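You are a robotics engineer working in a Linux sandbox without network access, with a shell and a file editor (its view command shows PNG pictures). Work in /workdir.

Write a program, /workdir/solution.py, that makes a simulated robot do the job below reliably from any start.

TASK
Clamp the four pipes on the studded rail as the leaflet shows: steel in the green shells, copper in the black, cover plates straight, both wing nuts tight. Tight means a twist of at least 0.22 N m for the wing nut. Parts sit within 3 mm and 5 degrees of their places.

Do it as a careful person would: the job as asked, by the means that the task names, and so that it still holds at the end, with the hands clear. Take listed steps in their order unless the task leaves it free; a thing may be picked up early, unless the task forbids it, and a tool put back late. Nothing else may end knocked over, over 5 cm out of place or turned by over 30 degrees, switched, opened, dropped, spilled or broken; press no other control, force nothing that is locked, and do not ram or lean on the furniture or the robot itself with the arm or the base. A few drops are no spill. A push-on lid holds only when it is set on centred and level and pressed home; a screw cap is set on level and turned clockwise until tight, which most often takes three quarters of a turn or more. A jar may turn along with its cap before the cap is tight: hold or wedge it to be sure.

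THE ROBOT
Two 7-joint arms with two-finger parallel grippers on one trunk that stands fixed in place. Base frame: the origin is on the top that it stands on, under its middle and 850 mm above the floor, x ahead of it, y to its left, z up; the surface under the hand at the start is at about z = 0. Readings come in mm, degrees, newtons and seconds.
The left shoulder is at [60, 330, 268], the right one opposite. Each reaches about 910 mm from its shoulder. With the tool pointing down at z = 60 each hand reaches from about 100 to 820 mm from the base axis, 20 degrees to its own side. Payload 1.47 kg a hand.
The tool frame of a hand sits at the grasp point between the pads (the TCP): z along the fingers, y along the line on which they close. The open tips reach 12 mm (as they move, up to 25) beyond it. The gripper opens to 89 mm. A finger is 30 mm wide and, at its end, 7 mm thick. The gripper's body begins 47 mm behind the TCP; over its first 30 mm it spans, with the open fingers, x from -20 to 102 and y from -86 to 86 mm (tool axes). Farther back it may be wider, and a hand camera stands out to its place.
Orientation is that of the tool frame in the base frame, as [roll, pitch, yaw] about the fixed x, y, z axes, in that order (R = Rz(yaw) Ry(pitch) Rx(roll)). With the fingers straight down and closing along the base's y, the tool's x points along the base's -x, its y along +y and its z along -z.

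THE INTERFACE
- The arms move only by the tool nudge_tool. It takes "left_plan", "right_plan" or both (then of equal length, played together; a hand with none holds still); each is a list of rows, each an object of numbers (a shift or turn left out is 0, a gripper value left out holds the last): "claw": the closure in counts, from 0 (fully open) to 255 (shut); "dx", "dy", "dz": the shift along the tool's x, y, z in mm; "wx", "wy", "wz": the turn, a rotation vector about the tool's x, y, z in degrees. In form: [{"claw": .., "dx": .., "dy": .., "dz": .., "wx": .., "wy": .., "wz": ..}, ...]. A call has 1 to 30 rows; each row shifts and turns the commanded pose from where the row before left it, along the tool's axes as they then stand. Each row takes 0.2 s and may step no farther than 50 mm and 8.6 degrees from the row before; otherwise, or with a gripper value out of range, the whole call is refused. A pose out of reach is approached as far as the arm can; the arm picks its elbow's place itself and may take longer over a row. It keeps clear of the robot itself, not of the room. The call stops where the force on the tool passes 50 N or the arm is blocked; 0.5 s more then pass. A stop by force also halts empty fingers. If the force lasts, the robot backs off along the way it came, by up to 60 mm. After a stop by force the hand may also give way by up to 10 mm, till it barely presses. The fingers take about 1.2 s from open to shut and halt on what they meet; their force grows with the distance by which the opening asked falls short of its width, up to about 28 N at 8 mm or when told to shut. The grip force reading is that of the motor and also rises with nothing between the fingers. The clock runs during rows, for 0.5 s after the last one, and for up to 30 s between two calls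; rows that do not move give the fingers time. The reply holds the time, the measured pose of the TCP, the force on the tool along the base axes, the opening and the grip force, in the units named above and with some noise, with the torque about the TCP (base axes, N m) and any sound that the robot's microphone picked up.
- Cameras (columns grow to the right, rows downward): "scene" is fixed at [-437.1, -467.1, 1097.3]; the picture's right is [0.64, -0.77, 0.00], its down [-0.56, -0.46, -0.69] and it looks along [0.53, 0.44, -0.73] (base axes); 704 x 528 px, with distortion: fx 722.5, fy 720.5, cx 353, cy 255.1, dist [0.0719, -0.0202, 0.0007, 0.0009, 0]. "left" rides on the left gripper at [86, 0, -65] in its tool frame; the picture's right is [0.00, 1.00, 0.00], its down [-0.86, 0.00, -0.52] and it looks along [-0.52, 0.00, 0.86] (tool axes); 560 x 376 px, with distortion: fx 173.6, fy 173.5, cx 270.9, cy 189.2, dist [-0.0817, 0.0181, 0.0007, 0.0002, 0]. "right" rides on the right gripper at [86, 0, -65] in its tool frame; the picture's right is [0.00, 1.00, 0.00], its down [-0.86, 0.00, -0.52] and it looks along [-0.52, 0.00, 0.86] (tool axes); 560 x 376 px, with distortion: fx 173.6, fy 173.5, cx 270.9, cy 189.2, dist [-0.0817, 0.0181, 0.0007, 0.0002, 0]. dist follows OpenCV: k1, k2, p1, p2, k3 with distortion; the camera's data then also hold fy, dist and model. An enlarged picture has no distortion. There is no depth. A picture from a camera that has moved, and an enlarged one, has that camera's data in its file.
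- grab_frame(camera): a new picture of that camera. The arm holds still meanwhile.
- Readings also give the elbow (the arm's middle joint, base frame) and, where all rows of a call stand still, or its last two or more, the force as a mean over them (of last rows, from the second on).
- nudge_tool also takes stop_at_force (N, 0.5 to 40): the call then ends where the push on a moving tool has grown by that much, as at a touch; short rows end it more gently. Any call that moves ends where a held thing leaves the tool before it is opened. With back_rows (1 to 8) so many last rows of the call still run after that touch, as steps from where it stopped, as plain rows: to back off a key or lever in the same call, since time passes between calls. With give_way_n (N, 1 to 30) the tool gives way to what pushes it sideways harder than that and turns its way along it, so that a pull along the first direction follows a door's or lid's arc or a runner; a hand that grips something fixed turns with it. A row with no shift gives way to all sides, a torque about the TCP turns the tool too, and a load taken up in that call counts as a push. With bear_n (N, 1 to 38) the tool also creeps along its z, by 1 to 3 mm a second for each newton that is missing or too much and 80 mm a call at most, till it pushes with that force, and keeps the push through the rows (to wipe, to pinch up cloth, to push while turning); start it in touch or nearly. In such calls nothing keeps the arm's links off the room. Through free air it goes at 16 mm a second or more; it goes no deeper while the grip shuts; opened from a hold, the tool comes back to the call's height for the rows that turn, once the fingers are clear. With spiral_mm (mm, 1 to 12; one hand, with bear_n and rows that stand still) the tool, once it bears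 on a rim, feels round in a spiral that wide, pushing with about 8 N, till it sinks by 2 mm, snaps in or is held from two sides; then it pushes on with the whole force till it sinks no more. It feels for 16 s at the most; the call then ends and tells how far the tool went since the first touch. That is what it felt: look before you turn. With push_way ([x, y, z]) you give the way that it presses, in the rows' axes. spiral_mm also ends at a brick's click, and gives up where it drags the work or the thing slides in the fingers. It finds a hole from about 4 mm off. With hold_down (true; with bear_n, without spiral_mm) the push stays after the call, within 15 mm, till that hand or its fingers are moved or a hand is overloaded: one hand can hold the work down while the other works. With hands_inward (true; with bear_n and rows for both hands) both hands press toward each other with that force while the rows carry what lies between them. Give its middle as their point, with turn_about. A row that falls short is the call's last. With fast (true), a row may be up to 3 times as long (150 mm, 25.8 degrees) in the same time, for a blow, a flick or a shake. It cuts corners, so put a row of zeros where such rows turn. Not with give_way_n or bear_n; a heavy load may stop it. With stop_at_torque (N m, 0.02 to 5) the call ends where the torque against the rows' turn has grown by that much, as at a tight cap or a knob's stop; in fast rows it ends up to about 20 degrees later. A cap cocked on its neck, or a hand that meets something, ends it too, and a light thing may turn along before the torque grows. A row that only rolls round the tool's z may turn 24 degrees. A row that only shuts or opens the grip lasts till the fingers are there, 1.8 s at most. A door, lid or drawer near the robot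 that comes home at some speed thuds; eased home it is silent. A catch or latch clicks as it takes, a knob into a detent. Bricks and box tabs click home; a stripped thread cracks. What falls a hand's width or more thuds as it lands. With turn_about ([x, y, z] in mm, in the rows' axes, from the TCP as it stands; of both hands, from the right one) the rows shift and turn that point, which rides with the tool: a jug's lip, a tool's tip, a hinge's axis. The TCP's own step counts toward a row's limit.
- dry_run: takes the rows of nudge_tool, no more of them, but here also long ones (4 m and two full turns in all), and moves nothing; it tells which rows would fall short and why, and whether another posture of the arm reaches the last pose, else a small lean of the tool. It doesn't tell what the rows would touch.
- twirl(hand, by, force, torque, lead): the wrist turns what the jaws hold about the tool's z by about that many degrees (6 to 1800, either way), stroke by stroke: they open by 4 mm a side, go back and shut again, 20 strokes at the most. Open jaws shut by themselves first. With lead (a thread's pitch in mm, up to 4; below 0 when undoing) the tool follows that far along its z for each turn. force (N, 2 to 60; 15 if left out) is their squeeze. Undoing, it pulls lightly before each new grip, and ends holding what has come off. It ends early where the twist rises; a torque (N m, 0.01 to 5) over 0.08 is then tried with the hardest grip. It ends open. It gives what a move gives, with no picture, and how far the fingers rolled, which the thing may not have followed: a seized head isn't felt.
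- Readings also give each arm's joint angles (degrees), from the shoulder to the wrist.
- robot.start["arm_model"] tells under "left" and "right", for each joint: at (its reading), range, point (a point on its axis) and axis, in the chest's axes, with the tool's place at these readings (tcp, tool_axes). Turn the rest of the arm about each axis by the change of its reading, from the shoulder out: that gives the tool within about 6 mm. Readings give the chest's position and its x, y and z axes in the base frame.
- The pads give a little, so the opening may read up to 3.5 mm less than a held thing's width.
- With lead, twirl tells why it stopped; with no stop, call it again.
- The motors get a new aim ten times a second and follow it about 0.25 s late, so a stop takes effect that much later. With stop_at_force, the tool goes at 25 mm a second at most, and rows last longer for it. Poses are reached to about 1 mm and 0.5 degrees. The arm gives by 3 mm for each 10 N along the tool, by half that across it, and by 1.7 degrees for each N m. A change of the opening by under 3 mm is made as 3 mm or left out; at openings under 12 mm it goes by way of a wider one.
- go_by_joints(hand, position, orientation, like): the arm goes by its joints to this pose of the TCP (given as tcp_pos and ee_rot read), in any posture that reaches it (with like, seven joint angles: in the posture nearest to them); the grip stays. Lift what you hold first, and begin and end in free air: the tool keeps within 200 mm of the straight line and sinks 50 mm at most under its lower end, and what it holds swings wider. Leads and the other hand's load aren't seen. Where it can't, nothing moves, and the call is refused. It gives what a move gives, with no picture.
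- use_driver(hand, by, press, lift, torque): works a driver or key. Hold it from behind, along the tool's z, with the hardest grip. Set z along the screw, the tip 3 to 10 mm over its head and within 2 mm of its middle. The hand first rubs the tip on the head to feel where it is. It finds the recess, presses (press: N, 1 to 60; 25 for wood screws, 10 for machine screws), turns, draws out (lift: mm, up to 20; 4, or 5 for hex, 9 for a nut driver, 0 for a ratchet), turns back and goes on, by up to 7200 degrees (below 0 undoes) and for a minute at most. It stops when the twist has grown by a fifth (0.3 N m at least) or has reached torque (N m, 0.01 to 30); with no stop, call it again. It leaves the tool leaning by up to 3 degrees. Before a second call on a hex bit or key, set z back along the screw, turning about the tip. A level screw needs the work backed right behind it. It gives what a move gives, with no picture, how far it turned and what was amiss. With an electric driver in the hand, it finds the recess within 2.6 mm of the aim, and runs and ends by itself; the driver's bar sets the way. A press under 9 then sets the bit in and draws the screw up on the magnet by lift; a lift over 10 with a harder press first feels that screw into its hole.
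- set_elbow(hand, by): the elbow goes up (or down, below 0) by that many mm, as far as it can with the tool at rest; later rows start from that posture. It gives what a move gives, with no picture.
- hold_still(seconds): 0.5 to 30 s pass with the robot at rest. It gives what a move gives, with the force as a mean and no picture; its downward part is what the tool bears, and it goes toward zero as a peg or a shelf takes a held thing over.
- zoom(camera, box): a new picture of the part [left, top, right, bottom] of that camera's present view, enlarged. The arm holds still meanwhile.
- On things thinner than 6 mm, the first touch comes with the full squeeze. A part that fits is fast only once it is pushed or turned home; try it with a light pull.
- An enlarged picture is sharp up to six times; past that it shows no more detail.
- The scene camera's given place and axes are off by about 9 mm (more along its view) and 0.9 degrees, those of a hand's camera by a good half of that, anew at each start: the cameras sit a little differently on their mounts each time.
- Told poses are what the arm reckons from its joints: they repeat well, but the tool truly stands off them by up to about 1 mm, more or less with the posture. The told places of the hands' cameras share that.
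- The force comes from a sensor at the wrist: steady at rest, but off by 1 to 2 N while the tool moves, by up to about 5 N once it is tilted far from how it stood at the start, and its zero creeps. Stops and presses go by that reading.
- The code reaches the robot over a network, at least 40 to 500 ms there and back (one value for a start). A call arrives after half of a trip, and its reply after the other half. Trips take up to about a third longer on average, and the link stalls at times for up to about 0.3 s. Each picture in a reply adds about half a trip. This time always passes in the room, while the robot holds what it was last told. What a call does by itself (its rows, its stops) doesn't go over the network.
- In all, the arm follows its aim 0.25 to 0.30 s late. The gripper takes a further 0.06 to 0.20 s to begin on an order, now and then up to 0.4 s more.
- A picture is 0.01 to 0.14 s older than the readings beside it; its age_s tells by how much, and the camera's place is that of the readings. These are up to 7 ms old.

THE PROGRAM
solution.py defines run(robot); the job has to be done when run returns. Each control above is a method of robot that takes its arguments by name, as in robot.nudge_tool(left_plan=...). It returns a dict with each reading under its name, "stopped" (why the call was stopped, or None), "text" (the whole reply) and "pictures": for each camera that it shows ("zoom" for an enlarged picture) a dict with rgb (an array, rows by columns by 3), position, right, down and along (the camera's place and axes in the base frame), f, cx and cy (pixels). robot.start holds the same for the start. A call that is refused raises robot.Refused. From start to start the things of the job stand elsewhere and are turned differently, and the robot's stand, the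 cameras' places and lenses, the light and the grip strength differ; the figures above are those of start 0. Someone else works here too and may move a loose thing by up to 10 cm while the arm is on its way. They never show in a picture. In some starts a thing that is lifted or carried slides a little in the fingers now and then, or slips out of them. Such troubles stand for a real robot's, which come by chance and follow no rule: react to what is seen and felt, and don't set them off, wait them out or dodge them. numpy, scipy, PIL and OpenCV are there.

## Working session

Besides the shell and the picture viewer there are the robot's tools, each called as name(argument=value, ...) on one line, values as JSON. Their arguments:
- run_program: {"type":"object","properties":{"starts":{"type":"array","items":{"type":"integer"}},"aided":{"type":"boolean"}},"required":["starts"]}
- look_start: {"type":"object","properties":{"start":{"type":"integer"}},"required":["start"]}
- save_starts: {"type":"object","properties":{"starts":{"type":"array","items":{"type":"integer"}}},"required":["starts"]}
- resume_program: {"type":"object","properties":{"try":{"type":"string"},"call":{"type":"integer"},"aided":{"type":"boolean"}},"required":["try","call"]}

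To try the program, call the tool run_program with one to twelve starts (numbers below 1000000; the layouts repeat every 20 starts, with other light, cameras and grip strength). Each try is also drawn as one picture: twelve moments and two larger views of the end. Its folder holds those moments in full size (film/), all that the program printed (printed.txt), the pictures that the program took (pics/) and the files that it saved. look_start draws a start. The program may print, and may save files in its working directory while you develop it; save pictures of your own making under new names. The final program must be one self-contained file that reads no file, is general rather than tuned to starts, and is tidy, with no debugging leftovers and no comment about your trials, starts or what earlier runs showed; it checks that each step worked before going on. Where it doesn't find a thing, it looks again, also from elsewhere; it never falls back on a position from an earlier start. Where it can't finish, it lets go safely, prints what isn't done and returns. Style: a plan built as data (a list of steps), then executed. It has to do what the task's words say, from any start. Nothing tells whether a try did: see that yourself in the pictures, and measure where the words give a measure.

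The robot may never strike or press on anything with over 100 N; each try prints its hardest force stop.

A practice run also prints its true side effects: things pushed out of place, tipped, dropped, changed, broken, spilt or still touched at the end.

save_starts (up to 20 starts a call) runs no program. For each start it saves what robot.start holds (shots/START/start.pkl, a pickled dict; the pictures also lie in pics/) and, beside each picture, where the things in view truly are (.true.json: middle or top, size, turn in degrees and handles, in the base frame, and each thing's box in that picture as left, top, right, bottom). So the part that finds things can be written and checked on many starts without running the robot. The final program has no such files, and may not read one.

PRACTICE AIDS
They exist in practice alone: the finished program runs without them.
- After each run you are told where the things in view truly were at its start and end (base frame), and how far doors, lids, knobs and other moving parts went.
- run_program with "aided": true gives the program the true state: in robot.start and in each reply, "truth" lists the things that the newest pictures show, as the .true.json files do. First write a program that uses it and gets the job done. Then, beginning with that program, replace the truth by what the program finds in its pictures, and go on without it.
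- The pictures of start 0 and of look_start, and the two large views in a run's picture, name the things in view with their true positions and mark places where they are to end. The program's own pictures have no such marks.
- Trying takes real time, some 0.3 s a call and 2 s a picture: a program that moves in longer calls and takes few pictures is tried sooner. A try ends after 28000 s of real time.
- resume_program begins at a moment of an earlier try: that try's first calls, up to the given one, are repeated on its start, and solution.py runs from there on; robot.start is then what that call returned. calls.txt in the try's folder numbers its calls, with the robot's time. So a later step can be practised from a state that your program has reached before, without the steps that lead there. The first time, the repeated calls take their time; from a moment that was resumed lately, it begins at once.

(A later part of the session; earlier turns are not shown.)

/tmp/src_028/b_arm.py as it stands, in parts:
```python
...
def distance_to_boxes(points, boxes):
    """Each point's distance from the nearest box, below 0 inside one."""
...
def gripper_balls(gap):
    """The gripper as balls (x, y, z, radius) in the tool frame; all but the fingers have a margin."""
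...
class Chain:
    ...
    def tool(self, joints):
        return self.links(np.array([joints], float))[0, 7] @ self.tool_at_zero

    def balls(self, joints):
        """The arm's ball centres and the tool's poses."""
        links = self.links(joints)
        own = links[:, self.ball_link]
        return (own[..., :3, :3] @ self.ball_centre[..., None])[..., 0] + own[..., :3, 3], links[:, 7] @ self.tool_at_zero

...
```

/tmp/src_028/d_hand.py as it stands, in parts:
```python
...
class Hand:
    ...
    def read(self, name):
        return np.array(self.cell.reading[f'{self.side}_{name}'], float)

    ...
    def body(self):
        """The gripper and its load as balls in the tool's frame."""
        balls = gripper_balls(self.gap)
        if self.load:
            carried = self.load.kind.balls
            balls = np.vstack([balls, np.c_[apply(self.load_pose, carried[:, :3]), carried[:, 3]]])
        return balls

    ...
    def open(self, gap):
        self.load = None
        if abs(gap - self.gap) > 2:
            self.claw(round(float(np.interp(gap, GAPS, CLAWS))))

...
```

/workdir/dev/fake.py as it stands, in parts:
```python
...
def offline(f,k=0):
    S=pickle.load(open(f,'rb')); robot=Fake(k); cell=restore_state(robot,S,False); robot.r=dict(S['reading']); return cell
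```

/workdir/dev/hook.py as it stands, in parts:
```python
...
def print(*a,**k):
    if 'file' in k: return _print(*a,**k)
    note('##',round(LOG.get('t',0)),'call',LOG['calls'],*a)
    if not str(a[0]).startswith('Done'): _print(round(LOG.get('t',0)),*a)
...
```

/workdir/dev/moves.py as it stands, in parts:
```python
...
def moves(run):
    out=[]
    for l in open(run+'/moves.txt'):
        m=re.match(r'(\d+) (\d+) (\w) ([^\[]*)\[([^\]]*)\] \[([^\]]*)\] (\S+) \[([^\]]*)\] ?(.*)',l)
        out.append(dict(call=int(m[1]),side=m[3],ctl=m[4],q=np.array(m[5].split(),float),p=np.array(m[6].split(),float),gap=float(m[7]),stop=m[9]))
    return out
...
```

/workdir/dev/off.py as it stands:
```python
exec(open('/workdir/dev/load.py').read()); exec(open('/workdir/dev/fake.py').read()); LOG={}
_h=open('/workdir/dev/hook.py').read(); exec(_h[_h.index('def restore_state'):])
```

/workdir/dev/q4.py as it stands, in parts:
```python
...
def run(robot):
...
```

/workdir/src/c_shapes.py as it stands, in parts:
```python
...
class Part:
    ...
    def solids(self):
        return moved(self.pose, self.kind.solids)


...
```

```bash
cd /workdir; cat > dev/nl.sh <<'E'
for s in "$@"; do echo "=== $s"; awk '/ take | rake /{p=1} p' /workdir/runs/$s/log.txt | grep -v "release" | sed 's/wing nut //; s/identify \[.v\([0-9]*\)[^]]*\] \[[^]]*\]/v\1/; s/tight on the//; s/stopped in row/row/; s/(.* hand): the force.*//; s/{.stop_at_force.: \(.\)}/f\1/; s/ T \[[^]]*\]//; s/  */ /g' | cut -c1-150; done
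E
bash dev/nl.sh 029_start100 029_start101 029_start107 029_start118
```

```text
=== 029_start100
 take 32 [ 191.7 -435.3 10.1] right stage w 10.5 o 26 at [ 0. 3.1 -5.2] lean 25 -> 0 goal [ 225. -385. 20.] tip 90
 v025 -> [ 192.3 -436. 8. ] yaw 95.6 up [-0. 1. 0.] q 0.47 err [ 0.3 -1. -2. ] (yaw 98.0 tilt 87)
## 40 call 35 left stud: the wing nut needs another grip
 take 35 [ 192.3 -436. 8. ] right stage w 10.5 o 26 at [-12. 3.1 -5.2] lean 0 -> 0 goal [ 225. -385. 20.] tip 90
 v026 -> [ 192.2 -439. 16.4] yaw 101.3 up [0.77 0.64 0.05] q 0.55 err [ 0.2 -4. 6.4] (yaw 98.0 tilt 87)
## 47 call 37 left stud: the wing nut needs another grip
 take 37 [ 192.2 -439. 16.4] right stage w 20.9 o 37 at [-1.2 6.2 0. ] lean 10 -> 60 goal [ 225. -385. 20.] tip 90
 v027 -> [ 191.9 -435.6 12.3] yaw 98.3 up [0.57 0.82 0.04] q 0.64 err [-0.1 -0.6 2.3] (yaw 98.0 tilt 87)
## 52 call 40 left stud: the wing nut needs another grip
 take 40 [ 191.9 -435.6 12.3] right stage w 20.9 o 37 at [ 5.8 -1.4 0. ] lean 20 -> 15 goal [ 150. -385. 20.] tip 90
 v028 -> [ 192.2 -436. 10.1] yaw 97.1 up [0.4 0.91 0.05] q 0.51 err [ 0.2 -1. 0.1] (yaw 98.0 tilt 87)
## 60 call 42 left stud: the wing nut needs another grip
 take 42 [ 192.2 -436. 10.1] right stage w 10.5 o 26 at [ 0. 3.1 -5.2] lean 24 -> 0 goal [ 225. -385. 20.] tip 90
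 v029 -> [ 192.5 -436.3 8. ] yaw 95.7 up [-0. 1. 0.] q 0.41 err [ 0.5 -1.3 -2. ] (yaw 98.0 tilt 87)
## 64 call 45 left stud: the wing nut needs another grip
 take 45 [ 192.5 -436.3 8. ] right stage w 10.5 o 26 at [-12. 3.1 -5.2] lean 0 -> 0 goal [ 225. -385. 20.] tip 90
 v030 -> [ 192.2 -439.5 16.4] yaw 101.3 up [0.78 0.63 0.05] q 0.53 err [ 0.2 -4.5 6.4] (yaw 98.0 tilt 87)
## 71 call 47 left stud: the wing nut needs another grip
 take 47 [ 192.2 -439.5 16.4] right stage w 20.9 o 37 at [-1.2 6.2 0. ] lean 9 -> 60 goal [ 225. -385. 20.] tip 90
 v031 -> [ 192. -435.9 12.5] yaw 98.6 up [0.56 0.82 0.07] q 0.63 err [ 0. -0.9 2.5] (yaw 98.0 tilt 87)
## 77 call 50 left stud: the wing nut needs another grip
 take 50 [ 192. -435.9 12.5] right stage w 20.9 o 37 at [ 5.8 -1.4 0. ] lean 20 -> 15 goal [ 150. -385. 20.] tip 90
 v032 -> [ 192.4 -436.1 9.4] yaw 97.0 up [0.4 0.92 0.06] q 0.50 err [ 0.4 -1.1 -0.6] (yaw 98.0 tilt 87)
## 85 call 52 left stud: the wing nut needs another grip
## 85 call 52 FAILED every attempt failed
 take 52 [ 267.1 -321.7 20. ] right stage w 10.5 o 26 at [ 0. 3.1 -5.2] lean 0 -> 0 goal [ 150. -385. 20.] tip 90
 v033 -> [ 268.2 -321.7 20. ] yaw 7.4 up [ 0. 1. -0.] q 0.64 err [ 0.2 -0.7 0. ] (yaw 8.0 tilt 90)
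 gap 10.1 force [ 0. -0.3 0. ] [-0.3 0. -0.2 0. 0. 0. ]
 in hand 34 [-0. 1.1 -0.1] [-0.2 -0.2 0.6] gap 10.1 err [0.2 0.1 0. ] (yaw 8.0 tilt 90)
 in hand 35 [-0.1 1.7 -0. ] [-0. -0.2 0.3] gap 10.1 err [ 1. -1.1 -0.7] (yaw -45.0 tilt 90)
 move 64 f3 [ 0. 0.1 -11.7] turn -0 gap 10 F [0.1 0.1 0.2] 2.4s row 8 
 v036 -> [ 147.8 -382.8 20. ] yaw -45.4 up [-0. 1. 0.] q 0.85 err [ 0.8 -0.8 0. ] (yaw -45.0 tilt 90)
 take 67 [ 147.8 -382.8 20. ] left stage w 40.8 o 57 at [-0. -7.3 11.5] lean 0 -> 64 goal [ 240. -310. 24.9] tip 26
 v037 -> [ 147.2 -381.8 20. ] yaw -44.0 up [-0. 1. 0.] q 0.74 err [0.2 0.2 0. ] (yaw -45.0 tilt 90)
 gap 40.5 force [-0.3 0. 0.3] [ 0. 0. -0.1 0. 0.1 -0. ]
 in hand 38 [ 0. 1.3 -0.1] [-0.1 -0. -0.6] gap 40.5 err [ 0.5 -0.1 0. ] (yaw -45.0 tilt 90)
 in hand 39 [0. 1.2 0. ] [-0.3 -0. -0.6] gap 40.5 err [-0.2 0.1 0. ] (yaw 150.0 tilt 26)
 move 83 f3 [ 0. 0. -12.5] turn 0 gap 19 F [-1.9 0.1 0.7] 2.6s row 8 
## 142 call 83 right stud: the wing nut slipped out of the fingers
 v041 -> [ 201.5 -339.1 22.5] yaw 41.1 up [-0. -0. 1.] q 0.59 err [-1.5 -0.1 -0.5] (yaw 41.0 tilt 0)
 take 89 [ 201.5 -339.1 22.5] right stage w 40.8 o 57 at [ 0. 0.1 -0.1] lean 30 -> 4 goal [ 225. -385. 24.9] tip 26
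 v042 -> [ 204.1 -339.4 22.5] yaw 41.2 up [ 0. -0. 1.] q 0.81 err [ 1.1 -0.4 -0.5] (yaw 41.0 tilt 0)
 gap 41.2 force [ 1. -0.5 -0.8] [ 0.6 0. -0.3 0. 0.1 0. ]
 in hand 43 [-0. -0.5 0.1] [ 1.2 0. -1. ] gap 41.2 err [ 0.2 -0.4 -0.5] (yaw 41.0 tilt 1)
 in hand 44 [ 0.1 -0.7 -0.1] [ 1. 0. -0.9] gap 41.2 err [-0.4 0.9 -0.2] (yaw -135.0 tilt 26)
 move 101 f3 [ 0.4 0.6 -11.5] turn -0 gap 41 F [-0.6 0. -0.3] 2.4s row 8 
 v045 -> [ 221.4 -381. 22.5] yaw 44.4 up [-0. -0. 1.] q 0.74 err [-0.6 -0. -0.5] (yaw -135.0 tilt 0)
## 180 call 104 ready
=== 029_start101
 take 27 [ 130.8 -437.5 9. ] right stage w 10.5 o 26 at [ 0. 3.1 -5.2] lean 24 -> 0 goal [ 225. -385. 20.] tip 90
 v020 -> [ 134. -435.4 9.8] yaw -138.1 up [-0.42 0.89 0.19] q 0.61 err [1. 0.6 0.8] (yaw -138.0 tilt 80)
 gap 9.9 force [ 0. -0.8 1.2] [-0.1 0. -0.2 0. 0. 0. ]
 in hand 21 [-0. -0.1 0.1] [-1. -0.2 -0. ] gap 9.9 err [1.1 0.4 0.8] (yaw -138.0 tilt 81)
 in hand 22 [-0. -0.2 -0.1] [-1.3 -0.1 0.5] gap 9.9 err [0.3 1.1 0.2] (yaw -45.0 tilt 93)
 move 39 f3 [ 0.5 -0.3 -11.6] turn 0 gap 10 F [ 0. -0.3 0.8] 2.5s row 8 
 v023 -> [ 224.9 -384.3 20. ] yaw -46.5 up [-0. 1. 0.] q 0.82 err [-0.1 -0.3 0. ] (yaw -45.0 tilt 90)
 take 42 [ 224.9 -384.3 20. ] left stage w 40.8 o 57 at [-0. -7.3 11.5] lean 0 -> 64 goal [ 225. -385. 24.9] tip 26
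 v024 -> [ 224.6 -383.8 20. ] yaw -46.1 up [-0. 1. 0.] q 0.75 err [-0.4 0.2 0. ] (yaw -45.0 tilt 90)
 gap 40.3 force [-0.2 0. 0.6] [-0.4 0. -0.1 0. -0.1 0. ]
 in hand 25 [ 0. 1.4 -0.3] [ 0.2 0. -0.8] gap 40.3 err [0.4 0.4 0. ] (yaw -46.0 tilt 90)
 in hand 26 [ 0. 1.6 -0.2] [ 0. 0. -0.8] gap 40.3 err [ 0.2 -0.4 0.2] (yaw 105.0 tilt 26)
 move 58 f3 [ 0. 0.6 -12.4] turn 0 gap 40 F [-0.6 -0.8 1.6] 2.3s row 8 
 v027 -> [ 218.4 -386. 22.5] yaw 113.7 up [-0. 0. 1.] q 0.67 err [-0.6 -0. -0.5] (yaw 114.0 tilt 0)
## 87 call 62 ready
 take 62 [ 246.7 -287.2 20. ] right stage w 40.8 o 49 at [ 0. -2.7 -7.6] lean 0 -> 0 goal [ -30. -175. 20.] tip 90
 v028 -> [ 249.6 -286.2 20. ] yaw 22.4 up [-0. 1. 0.] q 0.72 err [-0.4 -0.2 0. ] (yaw 23.0 tilt 90)
 move 71 f5 [ -1.1 0.3 -20.3] turn -0 gap 48 F [-0.4 -0.6 -0.1] 2.1s row 8 
## 111 call 72 right stud: the fingers did not get hold of the wing nut
 take 73 [ 249.6 -286.2 20. ] right stage w 40.8 o 49 at [ 0. -2.7 -7.6] lean 0 -> 0 goal [ 240. -295. 20.] tip 90
 v029 -> [ 249.9 -286.5 20. ] yaw 19.9 up [-0. 1. -0.] q 0.78 err [-0.1 -0.5 0. ] (yaw 23.0 tilt 90)
 move 77 f5 [ 0.2 0.1 -17.4] turn 0 gap 48 F [-0.7 -0.4 0.5] 1.9s row 7 
## 124 call 78 right stud: the fingers did not get hold of the wing nut
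 take 78 [ 249.9 -286.5 20. ] right stage w 10.5 o 26 at [ 0. 3.1 -5.2] lean 0 -> 0 goal [ 240. -295. 20.] tip 90
 v030 -> [ 249.8 -286. 20. ] yaw 23.3 up [-0. 1. -0.] q 0.66 err [-0.2 0. 0. ] (yaw 23.0 tilt 90)
 gap 10.2 force [ 0.2 -0.5 -0.1] [-0.2 0. -0.7 0. -0.1 0. ]
 in hand 31 [ 0. 2. -0.2] [-1.1 0.1 -0.1] gap 10.2 err [0.7 0.3 0. ] (yaw 23.0 tilt 95)
 in hand 32 [0. 1.4 0.1] [-0.5 0.2 -0.2] gap 10.2 err [ 0.7 -0. 0.3] (yaw 90.0 tilt 95)
 move 90 f3 [ -0.1 0.1 -11.8] turn 0 gap 10 F [ 0.3 -0.4 0.3] 2.4s row 8 
 v033 -> [ 238.9 -292.2 20. ] yaw 91.0 up [0. 1. 0.] q 0.67 err [-0.1 -0.2 0. ] (yaw 90.0 tilt 90)
 take 93 [ 238.9 -292.2 20. ] right stage w 40.8 o 57 at [ 0. -7.3 -3.5] lean 0 -> 0 goal [ 240. -295. 20.] tip 90
 v034 -> [ 238.5 -292.6 20. ] yaw 90.2 up [0. 1. 0.] q 0.78 err [-0.5 -0.6 0. ] (yaw 90.0 tilt 90)
 gap 40.3 force [ 0.1 -0.6 0.4] [ 0.3 0. -0.2 0. -0.1 -0. ]
 in hand 35 [0. 2.5 0. ] [ 0.8 0.1 -0.4] gap 40.3 err [ 0.5 -0.1 -0. ] (yaw 90.0 tilt 90)
 in hand 36 [ 0. 2.4 -0. ] [ 0.8 0.1 -0.5] gap 40.3 err [ 0.3 -0.1 -0.2] (yaw 0.0 tilt 90)
 move 107 f3 [ 0. 0.2 -12. ] turn 0 gap 40 F [ 0.4 -0.6 0.5] 2.5s row 8 
 v037 -> [ 240.1 -294.5 20. ] yaw -0.4 up [0. 1. 0.] q 0.75 err [0.1 0.5 0. ] (yaw 0.0 tilt 90)
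 take 110 [ 240.1 -294.5 20. ] right stage w 40.8 o 57 at [ 0. 3.7 -7. ] lean 45 -> 19 goal [ 240. -295. 24.9] tip 26
 v038 -> [ 240.2 -295.7 20. ] yaw -0.1 up [0. 1. 0.] q 0.72 err [ 0.2 -0.7 0. ] (yaw 0.0 tilt 90)
 move 115 f7 [ 0.3 19.1 -19.5] turn -0 gap 57 F [-0.3 -0.9 0.3] 3.2s row 7 
## 186 call 115 right stud: the right arm did not get there: row 7 
 take 116 [ 240.2 -295.7 20. ] right stage w 40.8 o 49 at [ 0. 3.7 -7. ] lean 45 -> 19 goal [ 240. -295. 24.9] tip 26
 v039 -> [ 240.3 -293.9 20. ] yaw -0.4 up [0. 1. 0.] q 0.73 err [0.3 1.1 0. ] (yaw 0.0 tilt 90)
 gap 40.6 force [ 0.1 -1.2 0.1] [-0.9 0. 0.1 0. 0.1 0. ]
 in hand 40 [ 0.1 -4.5 -0.4] [-2.6 -0.1 0.9] gap 40.6 err [ 0.5 0.1 -0. ] (yaw 0.0 tilt 90)
 in hand 41 [ 0.1 -1.8 -0.5] [-1.5 0.3 0.4] gap 40.0 err [ 0.4 0.6 -0.8] (yaw 162.0 tilt 25)
 move 130 f3 [ 0. 0.1 -13.4] turn 0 gap 40 F [ 0. -0.7 0.3] 2.5s row 8 
 v042 -> [ 241.6 -300.5 22.5] yaw -20.8 up [-0. 0. 1.] q 0.76 err [ 0.6 -0.5 -0.5] (yaw 160.0 tilt 0)
## 217 call 134 ready
=== 029_start107
 take 29 [ 32.9 -262.9 20. ] right stage w 40.8 o 57 at [ 0. -7.3 4.5] lean 0 -> 64 goal [ 225. -385. 24.9] tip 26
 v023 -> [ 31.4 -264. 20. ] yaw 49.8 up [-0. 1. 0.] q 0.42 err [-1.6 0. 0. ] (yaw 49.0 tilt 90)
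 gap 41.1 force [0.1 0.1 0.3] [ 0.1 0. 0.1 0. -0.1 0. ]
 in hand 24 [-0. -0.8 0.3] [ 0.5 -0. -0.2] gap 41.1 err [-1.5 1.1 0. ] (yaw 49.0 tilt 90)
 in hand 25 [-0. 3.2 0.4] [ 0. -0.1 0.2] gap 40.8 err [-0.4 0. -0.8] (yaw 131.0 tilt 26)
 move 43 f3 [ -0.3 -0.5 -11.5] turn 0 gap 41 F [-0.4 0.6 0.7] 2.5s row 8 
 v026 -> [ 218.8 -388.2 22.5] yaw 131.5 up [0. 0. 1.] q 0.52 err [-0.2 0.8 -0.5] (yaw 132.0 tilt 0)
## 63 call 47 ready
 take 47 [ 218.4 -224.9 20. ] right stage w 40.8 o 57 at [0. 6.1 9.5] lean 60 -> 60 goal [ 15. -175. 20.] tip 90
 v027 -> [ 218.2 -225.9 20. ] yaw 178.1 up [-0. 1. 0.] q 0.76 err [-0.8 0.1 0. ] (yaw 178.0 tilt 90)
 gap 41.1 force [-0.5 0.6 0.5] [ 0.6 0. -0.5 0. -0.1 0. ]
 in hand 28 [-0. 0. 0.] [-0.1 0. 0.2] gap 41.1 err [-0.6 0.1 -0. ] (yaw 178.0 tilt 90)
REFUSED go_by_joints was refused: it found no way there; nothing moved {'hand': 'right', 'position': [415.2607416470986, -181.99964727309964, 321.1295
REFUSED go_by_joints was refused: it found no way there; nothing moved {'hand': 'right', 'position': [482.49076847285113, -190.32422102943565, 389.292
 in hand 29 [ 0.3 3.8 -1. ] [-2. -0.2 0.7] gap 41.1 err [-1.3 0.7 0.1] (yaw -178.0 tilt 89)
 move 66 f3 [ -1. 0.9 -13.4] turn 0 gap 41 F [-0.4 -0.2 0.9] 2.6s row 8 
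 v030 -> [ 18.2 -175.3 20. ] yaw -178.1 up [-0. 1. 0.] q 0.59 err [-0.8 -0.3 0. ] (yaw -178.0 tilt 90)
 take 70 [ 18.2 -175.3 20. ] left stage w 40.8 o 57 at [ 0. -2.7 -7.6] lean 0 -> 0 goal [225. 305. 20.] tip 90
 v031 -> [ 18.8 -175. 20. ] yaw -177.9 up [-0. 1. 0.] q 0.74 err [-0.2 0. 0. ] (yaw -178.0 tilt 90)
 gap 27.3 force [-1.9 0.1 6.9] [-2. 0. 3.9 -0. -0.2 -0. ]
 in hand 32 [-0. 0.1 0.1] [-0.2 0. 0. ] gap 27.3 err [-6. 2. -2.] (yaw -178.0 tilt 89)
 in hand 33 [-0. -3. 0.] [ 0.5 -0.2 -0.3] gap 26.7 err [-6. 2. -2.2] (yaw 178.0 tilt 90)
 move 89 f3 [ 0.2 0.3 -10.4] turn 0 gap 27 F [-0.4 -0.3 0.8] 2.3s row 8 
 v034 -> [230.4 304.6 20. ] yaw 174.1 up [-0. 1. 0.] q 0.75 err [ 0.4 -0.4 0. ] (yaw 174.0 tilt 90)
 take 92 [230.4 304.6 20. ] left stage w 40.8 o 57 at [ 0. 3.4 -6.1] lean 30 -> 34 goal [ 15. -175. 24.9] tip 26
 v035 -> [230.4 305.2 20. ] yaw 173.4 up [-0. 1. 0.] q 0.77 err [0.4 0.2 0. ] (yaw 174.0 tilt 90)
 gap 27.3 force [-7.4 0.4 11.9] [-1.3 0. 4.2 0. 0.1 0. ]
 in hand 36 [-0. 0.9 0. ] [-0.4 -0.1 -0.2] gap 27.3 err [-6.5 0.3 -2. ] (yaw 173.0 tilt 95)
 move 101 {} [ 0.5 -0.8 40.4] turn -0 gap 7 F [ 0.2 -0.4 -0.3] 1.5s row 3 (left hand): the held thing left the tool; the comman
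## 160 call 101 right stud: the wing nut slipped out of the fingers
 v038 -> [115.2 386.2 28. ] yaw -70.8 up [0. 1. 0.] q 0.11 err [-105.8 92.2 5. ] (yaw -176.0 tilt 0)
 v039 -> [115.6 336.6 28. ] yaw -70.5 up [0. 1. 0.] q 0.14 err [-105.4 42.6 5. ] (yaw -176.0 tilt 0)
 v040 -> [ -6.8 376.4 28. ] yaw -88.7 up [-0. 1. -0.] q -0.00 err [-227.8 82.4 5. ] (yaw -176.0 tilt 0)
 v042 -> [221.6 294.9 22.5] yaw 4.1 up [ 0. -0. 1.] q 0.49 err [ 0.6 0.9 -0.5] (yaw -176.0 tilt 0)
## 174 call 111 ready
=== 029_start118
 take 34 [ 126.2 -420.5 20. ] right stage w 40.8 o 57 at [-0. -7.3 11.5] lean 0 -> 64 goal [ -30. -175. 24.9] tip 26
 v026 -> [ 125.7 -420.8 20. ] yaw -127.9 up [0. 1. 0.] q 0.62 err [0.7 0.2 0. ] (yaw -127.0 tilt 90)
 gap 41.2 force [-0.2 0.1 0.4] [ 0.6 0. -0.1 0. 0.1 -0. ]
 in hand 27 [ 0.1 -1.3 -0.3] [ 0.6 0.1 -0.9] gap 41.2 err [ 1. -0.5 0. ] (yaw -128.0 tilt 91)
 in hand 28 [ 0.1 -1.9 -0.3] [ 0.2 0.1 -0.6] gap 41.2 err [-0.5 0.3 -1. ] (yaw -134.0 tilt 27)
 move 46 f3 [ 0. -0.3 -12.2] turn -0 gap 41 F [0.5 0. 0.2] 2.7s row 8 
 v029 -> [ -24.7 -180. 22.5] yaw 45.5 up [0. 0. 1.] q 0.51 err [ 1.3 -1. -0.5] (yaw -134.0 tilt 0)
## 78 call 50 ready
 rake 50 [ 248.9 -247.1 20. ] right by [-26. -15. 0.] tool z [ 0.43 0.25 -0.87] y [-0.75 -0.43 -0.5 ] tip z 14.0
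 v030 -> [ 247.5 -246.7 20. ] yaw 18.5 up [ 0. 1. -0.] q 0.78 err [-0.5 1.3 0. ] (yaw 18.0 tilt 90)
 v031 -> [ 237.2 -252.7 20. ] yaw 16.2 up [0. 1. 0.] q 0.73 err [0.2 0.3 0. ] (yaw 16.0 tilt 90)
 raked to [ 237.2 -252.7 20. ]
 take 62 [ 237.2 -252.7 20. ] right stage w 40.8 o 57 at [-0. -7.3 11.5] lean 0 -> 64 goal [ 240. -295. 24.9] tip 26
 v032 -> [ 237.1 -252.6 20. ] yaw 15.7 up [0. 1. 0.] q 0.77 err [0.1 0.4 0. ] (yaw 16.0 tilt 90)
 move 69 f5 [ 0.6 0. -18.5] turn 0 gap 57 F [ 0.7 -0.2 0. ] 2.3s row 7 
## 124 call 70 right stud: the fingers did not get hold of the wing nut
 take 70 [ 237.1 -252.6 20. ] right stage w 40.8 o 57 at [-0. -7.3 11.5] lean 0 -> 64 goal [ 240. -295. 24.9] tip 26
 v033 -> [ 237.1 -252.8 20. ] yaw 15.8 up [0. 1. 0.] q 0.78 err [0.1 0.2 0. ] (yaw 16.0 tilt 90)
 gap 40.4 force [0.2 0.1 0.1] [ 0.1 0. -0.1 0. 0.1 -0. ]
 in hand 34 [-0. 1.5 0.1] [ 0.5 0.1 -0.7] gap 40.4 err [0.5 0.3 0. ] (yaw 16.0 tilt 90)
 move 78 {} [ 7.7 6. 27. ] turn -18 gap 11 F [ 1. -0.8 0.6] 2.5s stopped (right hand): the held thing left the tool; the commanded pose
## 139 call 78 right stud: the wing nut slipped out of the fingers
 v036 -> [ 242.9 -217.3 21. ] yaw -176.9 up [-0.39 0.9 0.17] q 0.36 err [-1.1 -1.3 -3. ] (yaw -180.0 tilt 59)
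## 143 call 82 right stud: no wing nut can be taken
 v038 -> [ 242.3 -214.5 20. ] yaw -177.9 up [ 0. 1. -0.] q 0.43 err [-1.7 1.5 -4. ] (yaw -180.0 tilt 59)
## 151 call 85 right stud: no wing nut can be taken
 v040 -> [ 244.2 -215.4 21.4] yaw 177.8 up [-0.41 0.91 -0.11] q 0.53 err [ 0.2 0.6 -2.6] (yaw -180.0 tilt 59)
## 159 call 88 right stud: no wing nut can be taken
 v042 -> [ 242.3 -214.8 20. ] yaw -178.0 up [ 0. 1. -0.] q 0.43 err [-1.7 1.2 -4. ] (yaw -180.0 tilt 59)
## 166 call 91 right stud: no wing nut can be taken
 v044 -> [ 244.5 -214.6 21.4] yaw 177.4 up [-0.4 0.91 -0.1 ] q 0.54 err [ 0.5 1.4 -2.6] (yaw -180.0 tilt 59)
## 174 call 94 right stud: no wing nut can be taken
## 174 call 94 FAILED every attempt failed
```

```bash
cd /workdir; cat dev/moves.py | sed -n 3,20p; cat > dev/near.py <<'E'
exec(open('/workdir/dev/off.py').read())
import re
def near(run,call,n=3):
    st=max((f for f in glob.glob(run+'/s*_choose.pkl') if int(f.split('/')[-1][1:4])<=call)); cell=offline(st,int(run.split('start')[-1])%20)
    l=[l for l in open(run+'/moves.txt') if int(l.split()[0])==call][0]; m=re.findall(r'\[([^]]*)\]',l); q=np.array(m[0].split(),float); p=np.array(m[1].split(),float); gap=float(l.split(']')[2].split()[0])
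    h=cell.hands[l.split()[2]=='l']; T=h.chain.tool(q); body=gripper_balls(gap); c,r=h.balls(q[None],body); c=c[0]+p-T[:3,3]
    print(run[-8:],call,'tcp',p-cell.board[:3,3],'x',T[:3,0],'y',T[:3,1],'z',T[:3,2],'gap',gap,'q',q)
    out=[]
    for P,half in cell.solids():
        d=distance_to_boxes(c,[(P,half)])-r; d[:7]=99; i=d.argmin(); out.append((d[i],i,P[:3,3]-cell.board[:3,3],half))
    for d,i,P,half in sorted(out,key=lambda e:e[0])[:n]: print('   %.1f'%d,'arm %d'%i if i<25 else body[i-25].round(),'at',(c[i]-cell.board[:3,3]).round(),'solid',P.round(),half.round())
if __name__=='__main__':
    for a in sys.argv[1:]: r,c=a.split(':'); near('/workdir/runs/'+r,int(c),4)
E
python3 dev/near.py 029_start101:71 029_start101:77 029_start101:115 029_start118:69 029_start118:75 029_start118:78
```

```text
def moves(run):
    out=[]
    for l in open(run+'/moves.txt'):
        m=re.match(r'(\d+) (\d+) (\w) ([^\[]*)\[([^\]]*)\] \[([^\]]*)\] (\S+) \[([^\]]*)\] ?(.*)',l)
        out.append(dict(call=int(m[1]),side=m[3],ctl=m[4],q=np.array(m[5].split(),float),p=np.array(m[6].split(),float),gap=float(m[7]),stop=m[9]))
    return out
def dists(h,q,gap):
    body=gripper_balls(gap); c,r=h.balls(np.array([q]),body); link=np.r_[h.chain.ball_link,np.full(len(body),7)]; m,far,near=link>1,link>4,link<3
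    oc,orr=h.other.balls(PARKED[None],gripper_balls(40))
    def d(a,ar,b,br):
        D=np.linalg.norm(a[0][:,None]-b,axis=2)-ar[:,None]-br; i,j=np.unravel_index(D.argmin(),D.shape); return D.min(),i,j
    return d(c,r,oc[0],orr),d(c[:,m],r[m],MAST_BALLS[:,:3],MAST_BALLS[:,3]),d(c[:,far],r[far],c[0,near],r[near])
if __name__=='__main__':
  for run in sys.argv[1:]:
    cell=offline(sorted(glob.glob(run+'/s*choose.pkl'))[0]); last={}
    for m in moves(run):
        h=cell.hands[m['side']=='l']; o,ma,s=dists(h,m['q'],m['gap']); swing=abs(m['q'][2]-last.get(m['side'],m['q'])[2]) if 'nudge' in m['ctl'] else 0; last[m['side']]=m['q']
        if min(o[0],ma[0],s[0])<36 or swing>8 or 'block' in m['stop']: print(run[-2:],m['call'],m['side'],m['ctl'][:10],m['q'].astype(int).tolist(),m['p'].round().astype(int).tolist(),'other %.0f/%d/%d mast %.0f/%d/%d self %.0f/%d/%d swing %d'%(*o,*ma,*s,swing),'BLOCKED'*('block' in m['stop']))
start101 71 tcp [ 246.4 -278.7   50.8] x [-0.39  0.92  0.  ] y [0.92 0.39 0.  ] z [ 0.  0. -1.] gap 48.3 q [ 34.  16.  -8. 129.   4.  35. -90.]
   2.6 [  0.  50. -40.  18.] at [ 292. -259.   91.] solid [382.   0.  52.] [ 68. 900.  52.]
   5.8 [-16. -24.  23.   0.] at [ 230. -302.   28.] solid [ 247. -289.   20.] [20.  2.  9.]
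   13.3 [ -6. -27.  19.   3.] at [ 224. -295.   31.] solid [ 245. -282.   20.] [8. 8. 5.]
   15.8 [-16. -31.  23.   0.] at [ 224. -305.   28.] solid [90. -4.  6.] [195. 421.   6.]
start101 77 tcp [ 247.8 -279.7   53.5] x [ 0.33 -0.94 -0.  ] y [-0.94 -0.33 -0.  ] z [ 0.  0. -1.] gap 48.3 q [ 29.  16.  -4. 129.   2.  35.  94.]
   -0.0 [  0. -50. -40.  18.] at [ 295. -263.   94.] solid [382.   0.  52.] [ 68. 900.  52.]
   9.3 [16. 24. 23.  0.] at [ 230. -302.   31.] solid [ 250. -288.   20.] [20.  2.  9.]
   16.1 [ 0. 27. 19.  3.] at [ 222. -289.   34.] solid [ 248. -281.   20.] [8. 8. 5.]
   18.6 [16. 31. 23.  0.] at [ 224. -305.   31.] solid [90. -4.  6.] [195. 421.   6.]
start101 115 tcp [ 240.2 -331.7   66.9] x [-0.01 -0.71 -0.7 ] y [-1.    0.01  0.  ] z [ 0.01  0.7  -0.71] gap 57.0 q [-24.  16.  27. 136.  59.  45.  44.]
   0.6 [  0. -54. -42.  18.] at [ 294. -362.   96.] solid [382.   0.  52.] [ 68. 900.  52.]
   24.5 [16. 35. 21.  0.] at [ 205. -327.   41.] solid [ 153. -331.   24.] [33. 15.  2.]
   28.7 [ 16. -35.  21.   0.] at [ 275. -328.   41.] solid [90. -4.  6.] [195. 421.   6.]
   30.4 [16. 28. 21.  0.] at [ 212. -327.   41.] solid [ 240. -296.   20.] [20.  2.  9.]
start118 69 tcp [ 240.8 -263.6   47.9] x [ 0.29 -0.96 -0.  ] y [-0.96 -0.29  0.  ] z [-0. -0. -1.] gap 57.2 q [ 44.  23. -24. 122.  15.  38.  83.]
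   1.7 [  0. -55. -42.  18.] at [ 293. -248.   89.] solid [382.   0.  52.] [ 68. 900.  52.]
   9.2 [-16.  29.  21.   0.] at [ 209. -257.   27.] solid [ 238. -254.   20.] [20.  2.  9.]
   9.3 arm 22 at [ 242. -263.  325.] solid [177.   0. 201.] [151. 212.   8.]
   13.3 [-16.  35.  21.   0.] at [ 203. -259.   27.] solid [ 156. -265.   24.] [33. 15.  2.]
start118 75 tcp [ 240.6 -263.7   36.4] x [ 0.27 -0.96 -0.  ] y [-0.96 -0.27  0.  ] z [-0.  0. -1.] gap 40.4 q [ 43.  24. -23. 123.  16.  36.  83.]
   -0.5 [-6. 24. 14.  3.] at [ 216. -264.   23.] solid [ 238. -254.   20.] [20.  2.  9.]
   0.4 [ 16. -27.  24.   0.] at [ 270. -271.   12.] solid [90. -4.  6.] [195. 421.   6.]
   7.8 [  0. -47. -65.  19.] at [ 286. -251.  101.] solid [382.   0.  52.] [ 68. 900.  52.]
   10.2 arm 22 at [ 242. -264.  314.] solid [177.   0. 201.] [151. 212.   8.]
start118 78 tcp [ 247.7 -257.8  108.4] x [ 0.57 -0.81 -0.15] y [-0.8  -0.51 -0.31] z [ 0.18  0.29 -0.94] gap 11.2 q [ 49.  11. -32. 131.  40.  30.  41.]
   22.1 [ -44.   -7. -108.   18.] at [ 209. -250.  218.] solid [177.   0. 201.] [151. 212.   8.]
   27.6 [-16. -12.  25.   0.] at [ 253. -232.   91.] solid [190.   0.  68.] [ 95. 210.   6.]
   36.6 [-16. -12.  25.   0.] at [ 253. -232.   91.] solid [ 190. -198.   33.] [95.  7. 33.]
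   42.3 [ 16. -12.  25.   0.] at [ 271. -257.   87.] solid [382.   0.  52.] [ 68. 900.  52.]
```

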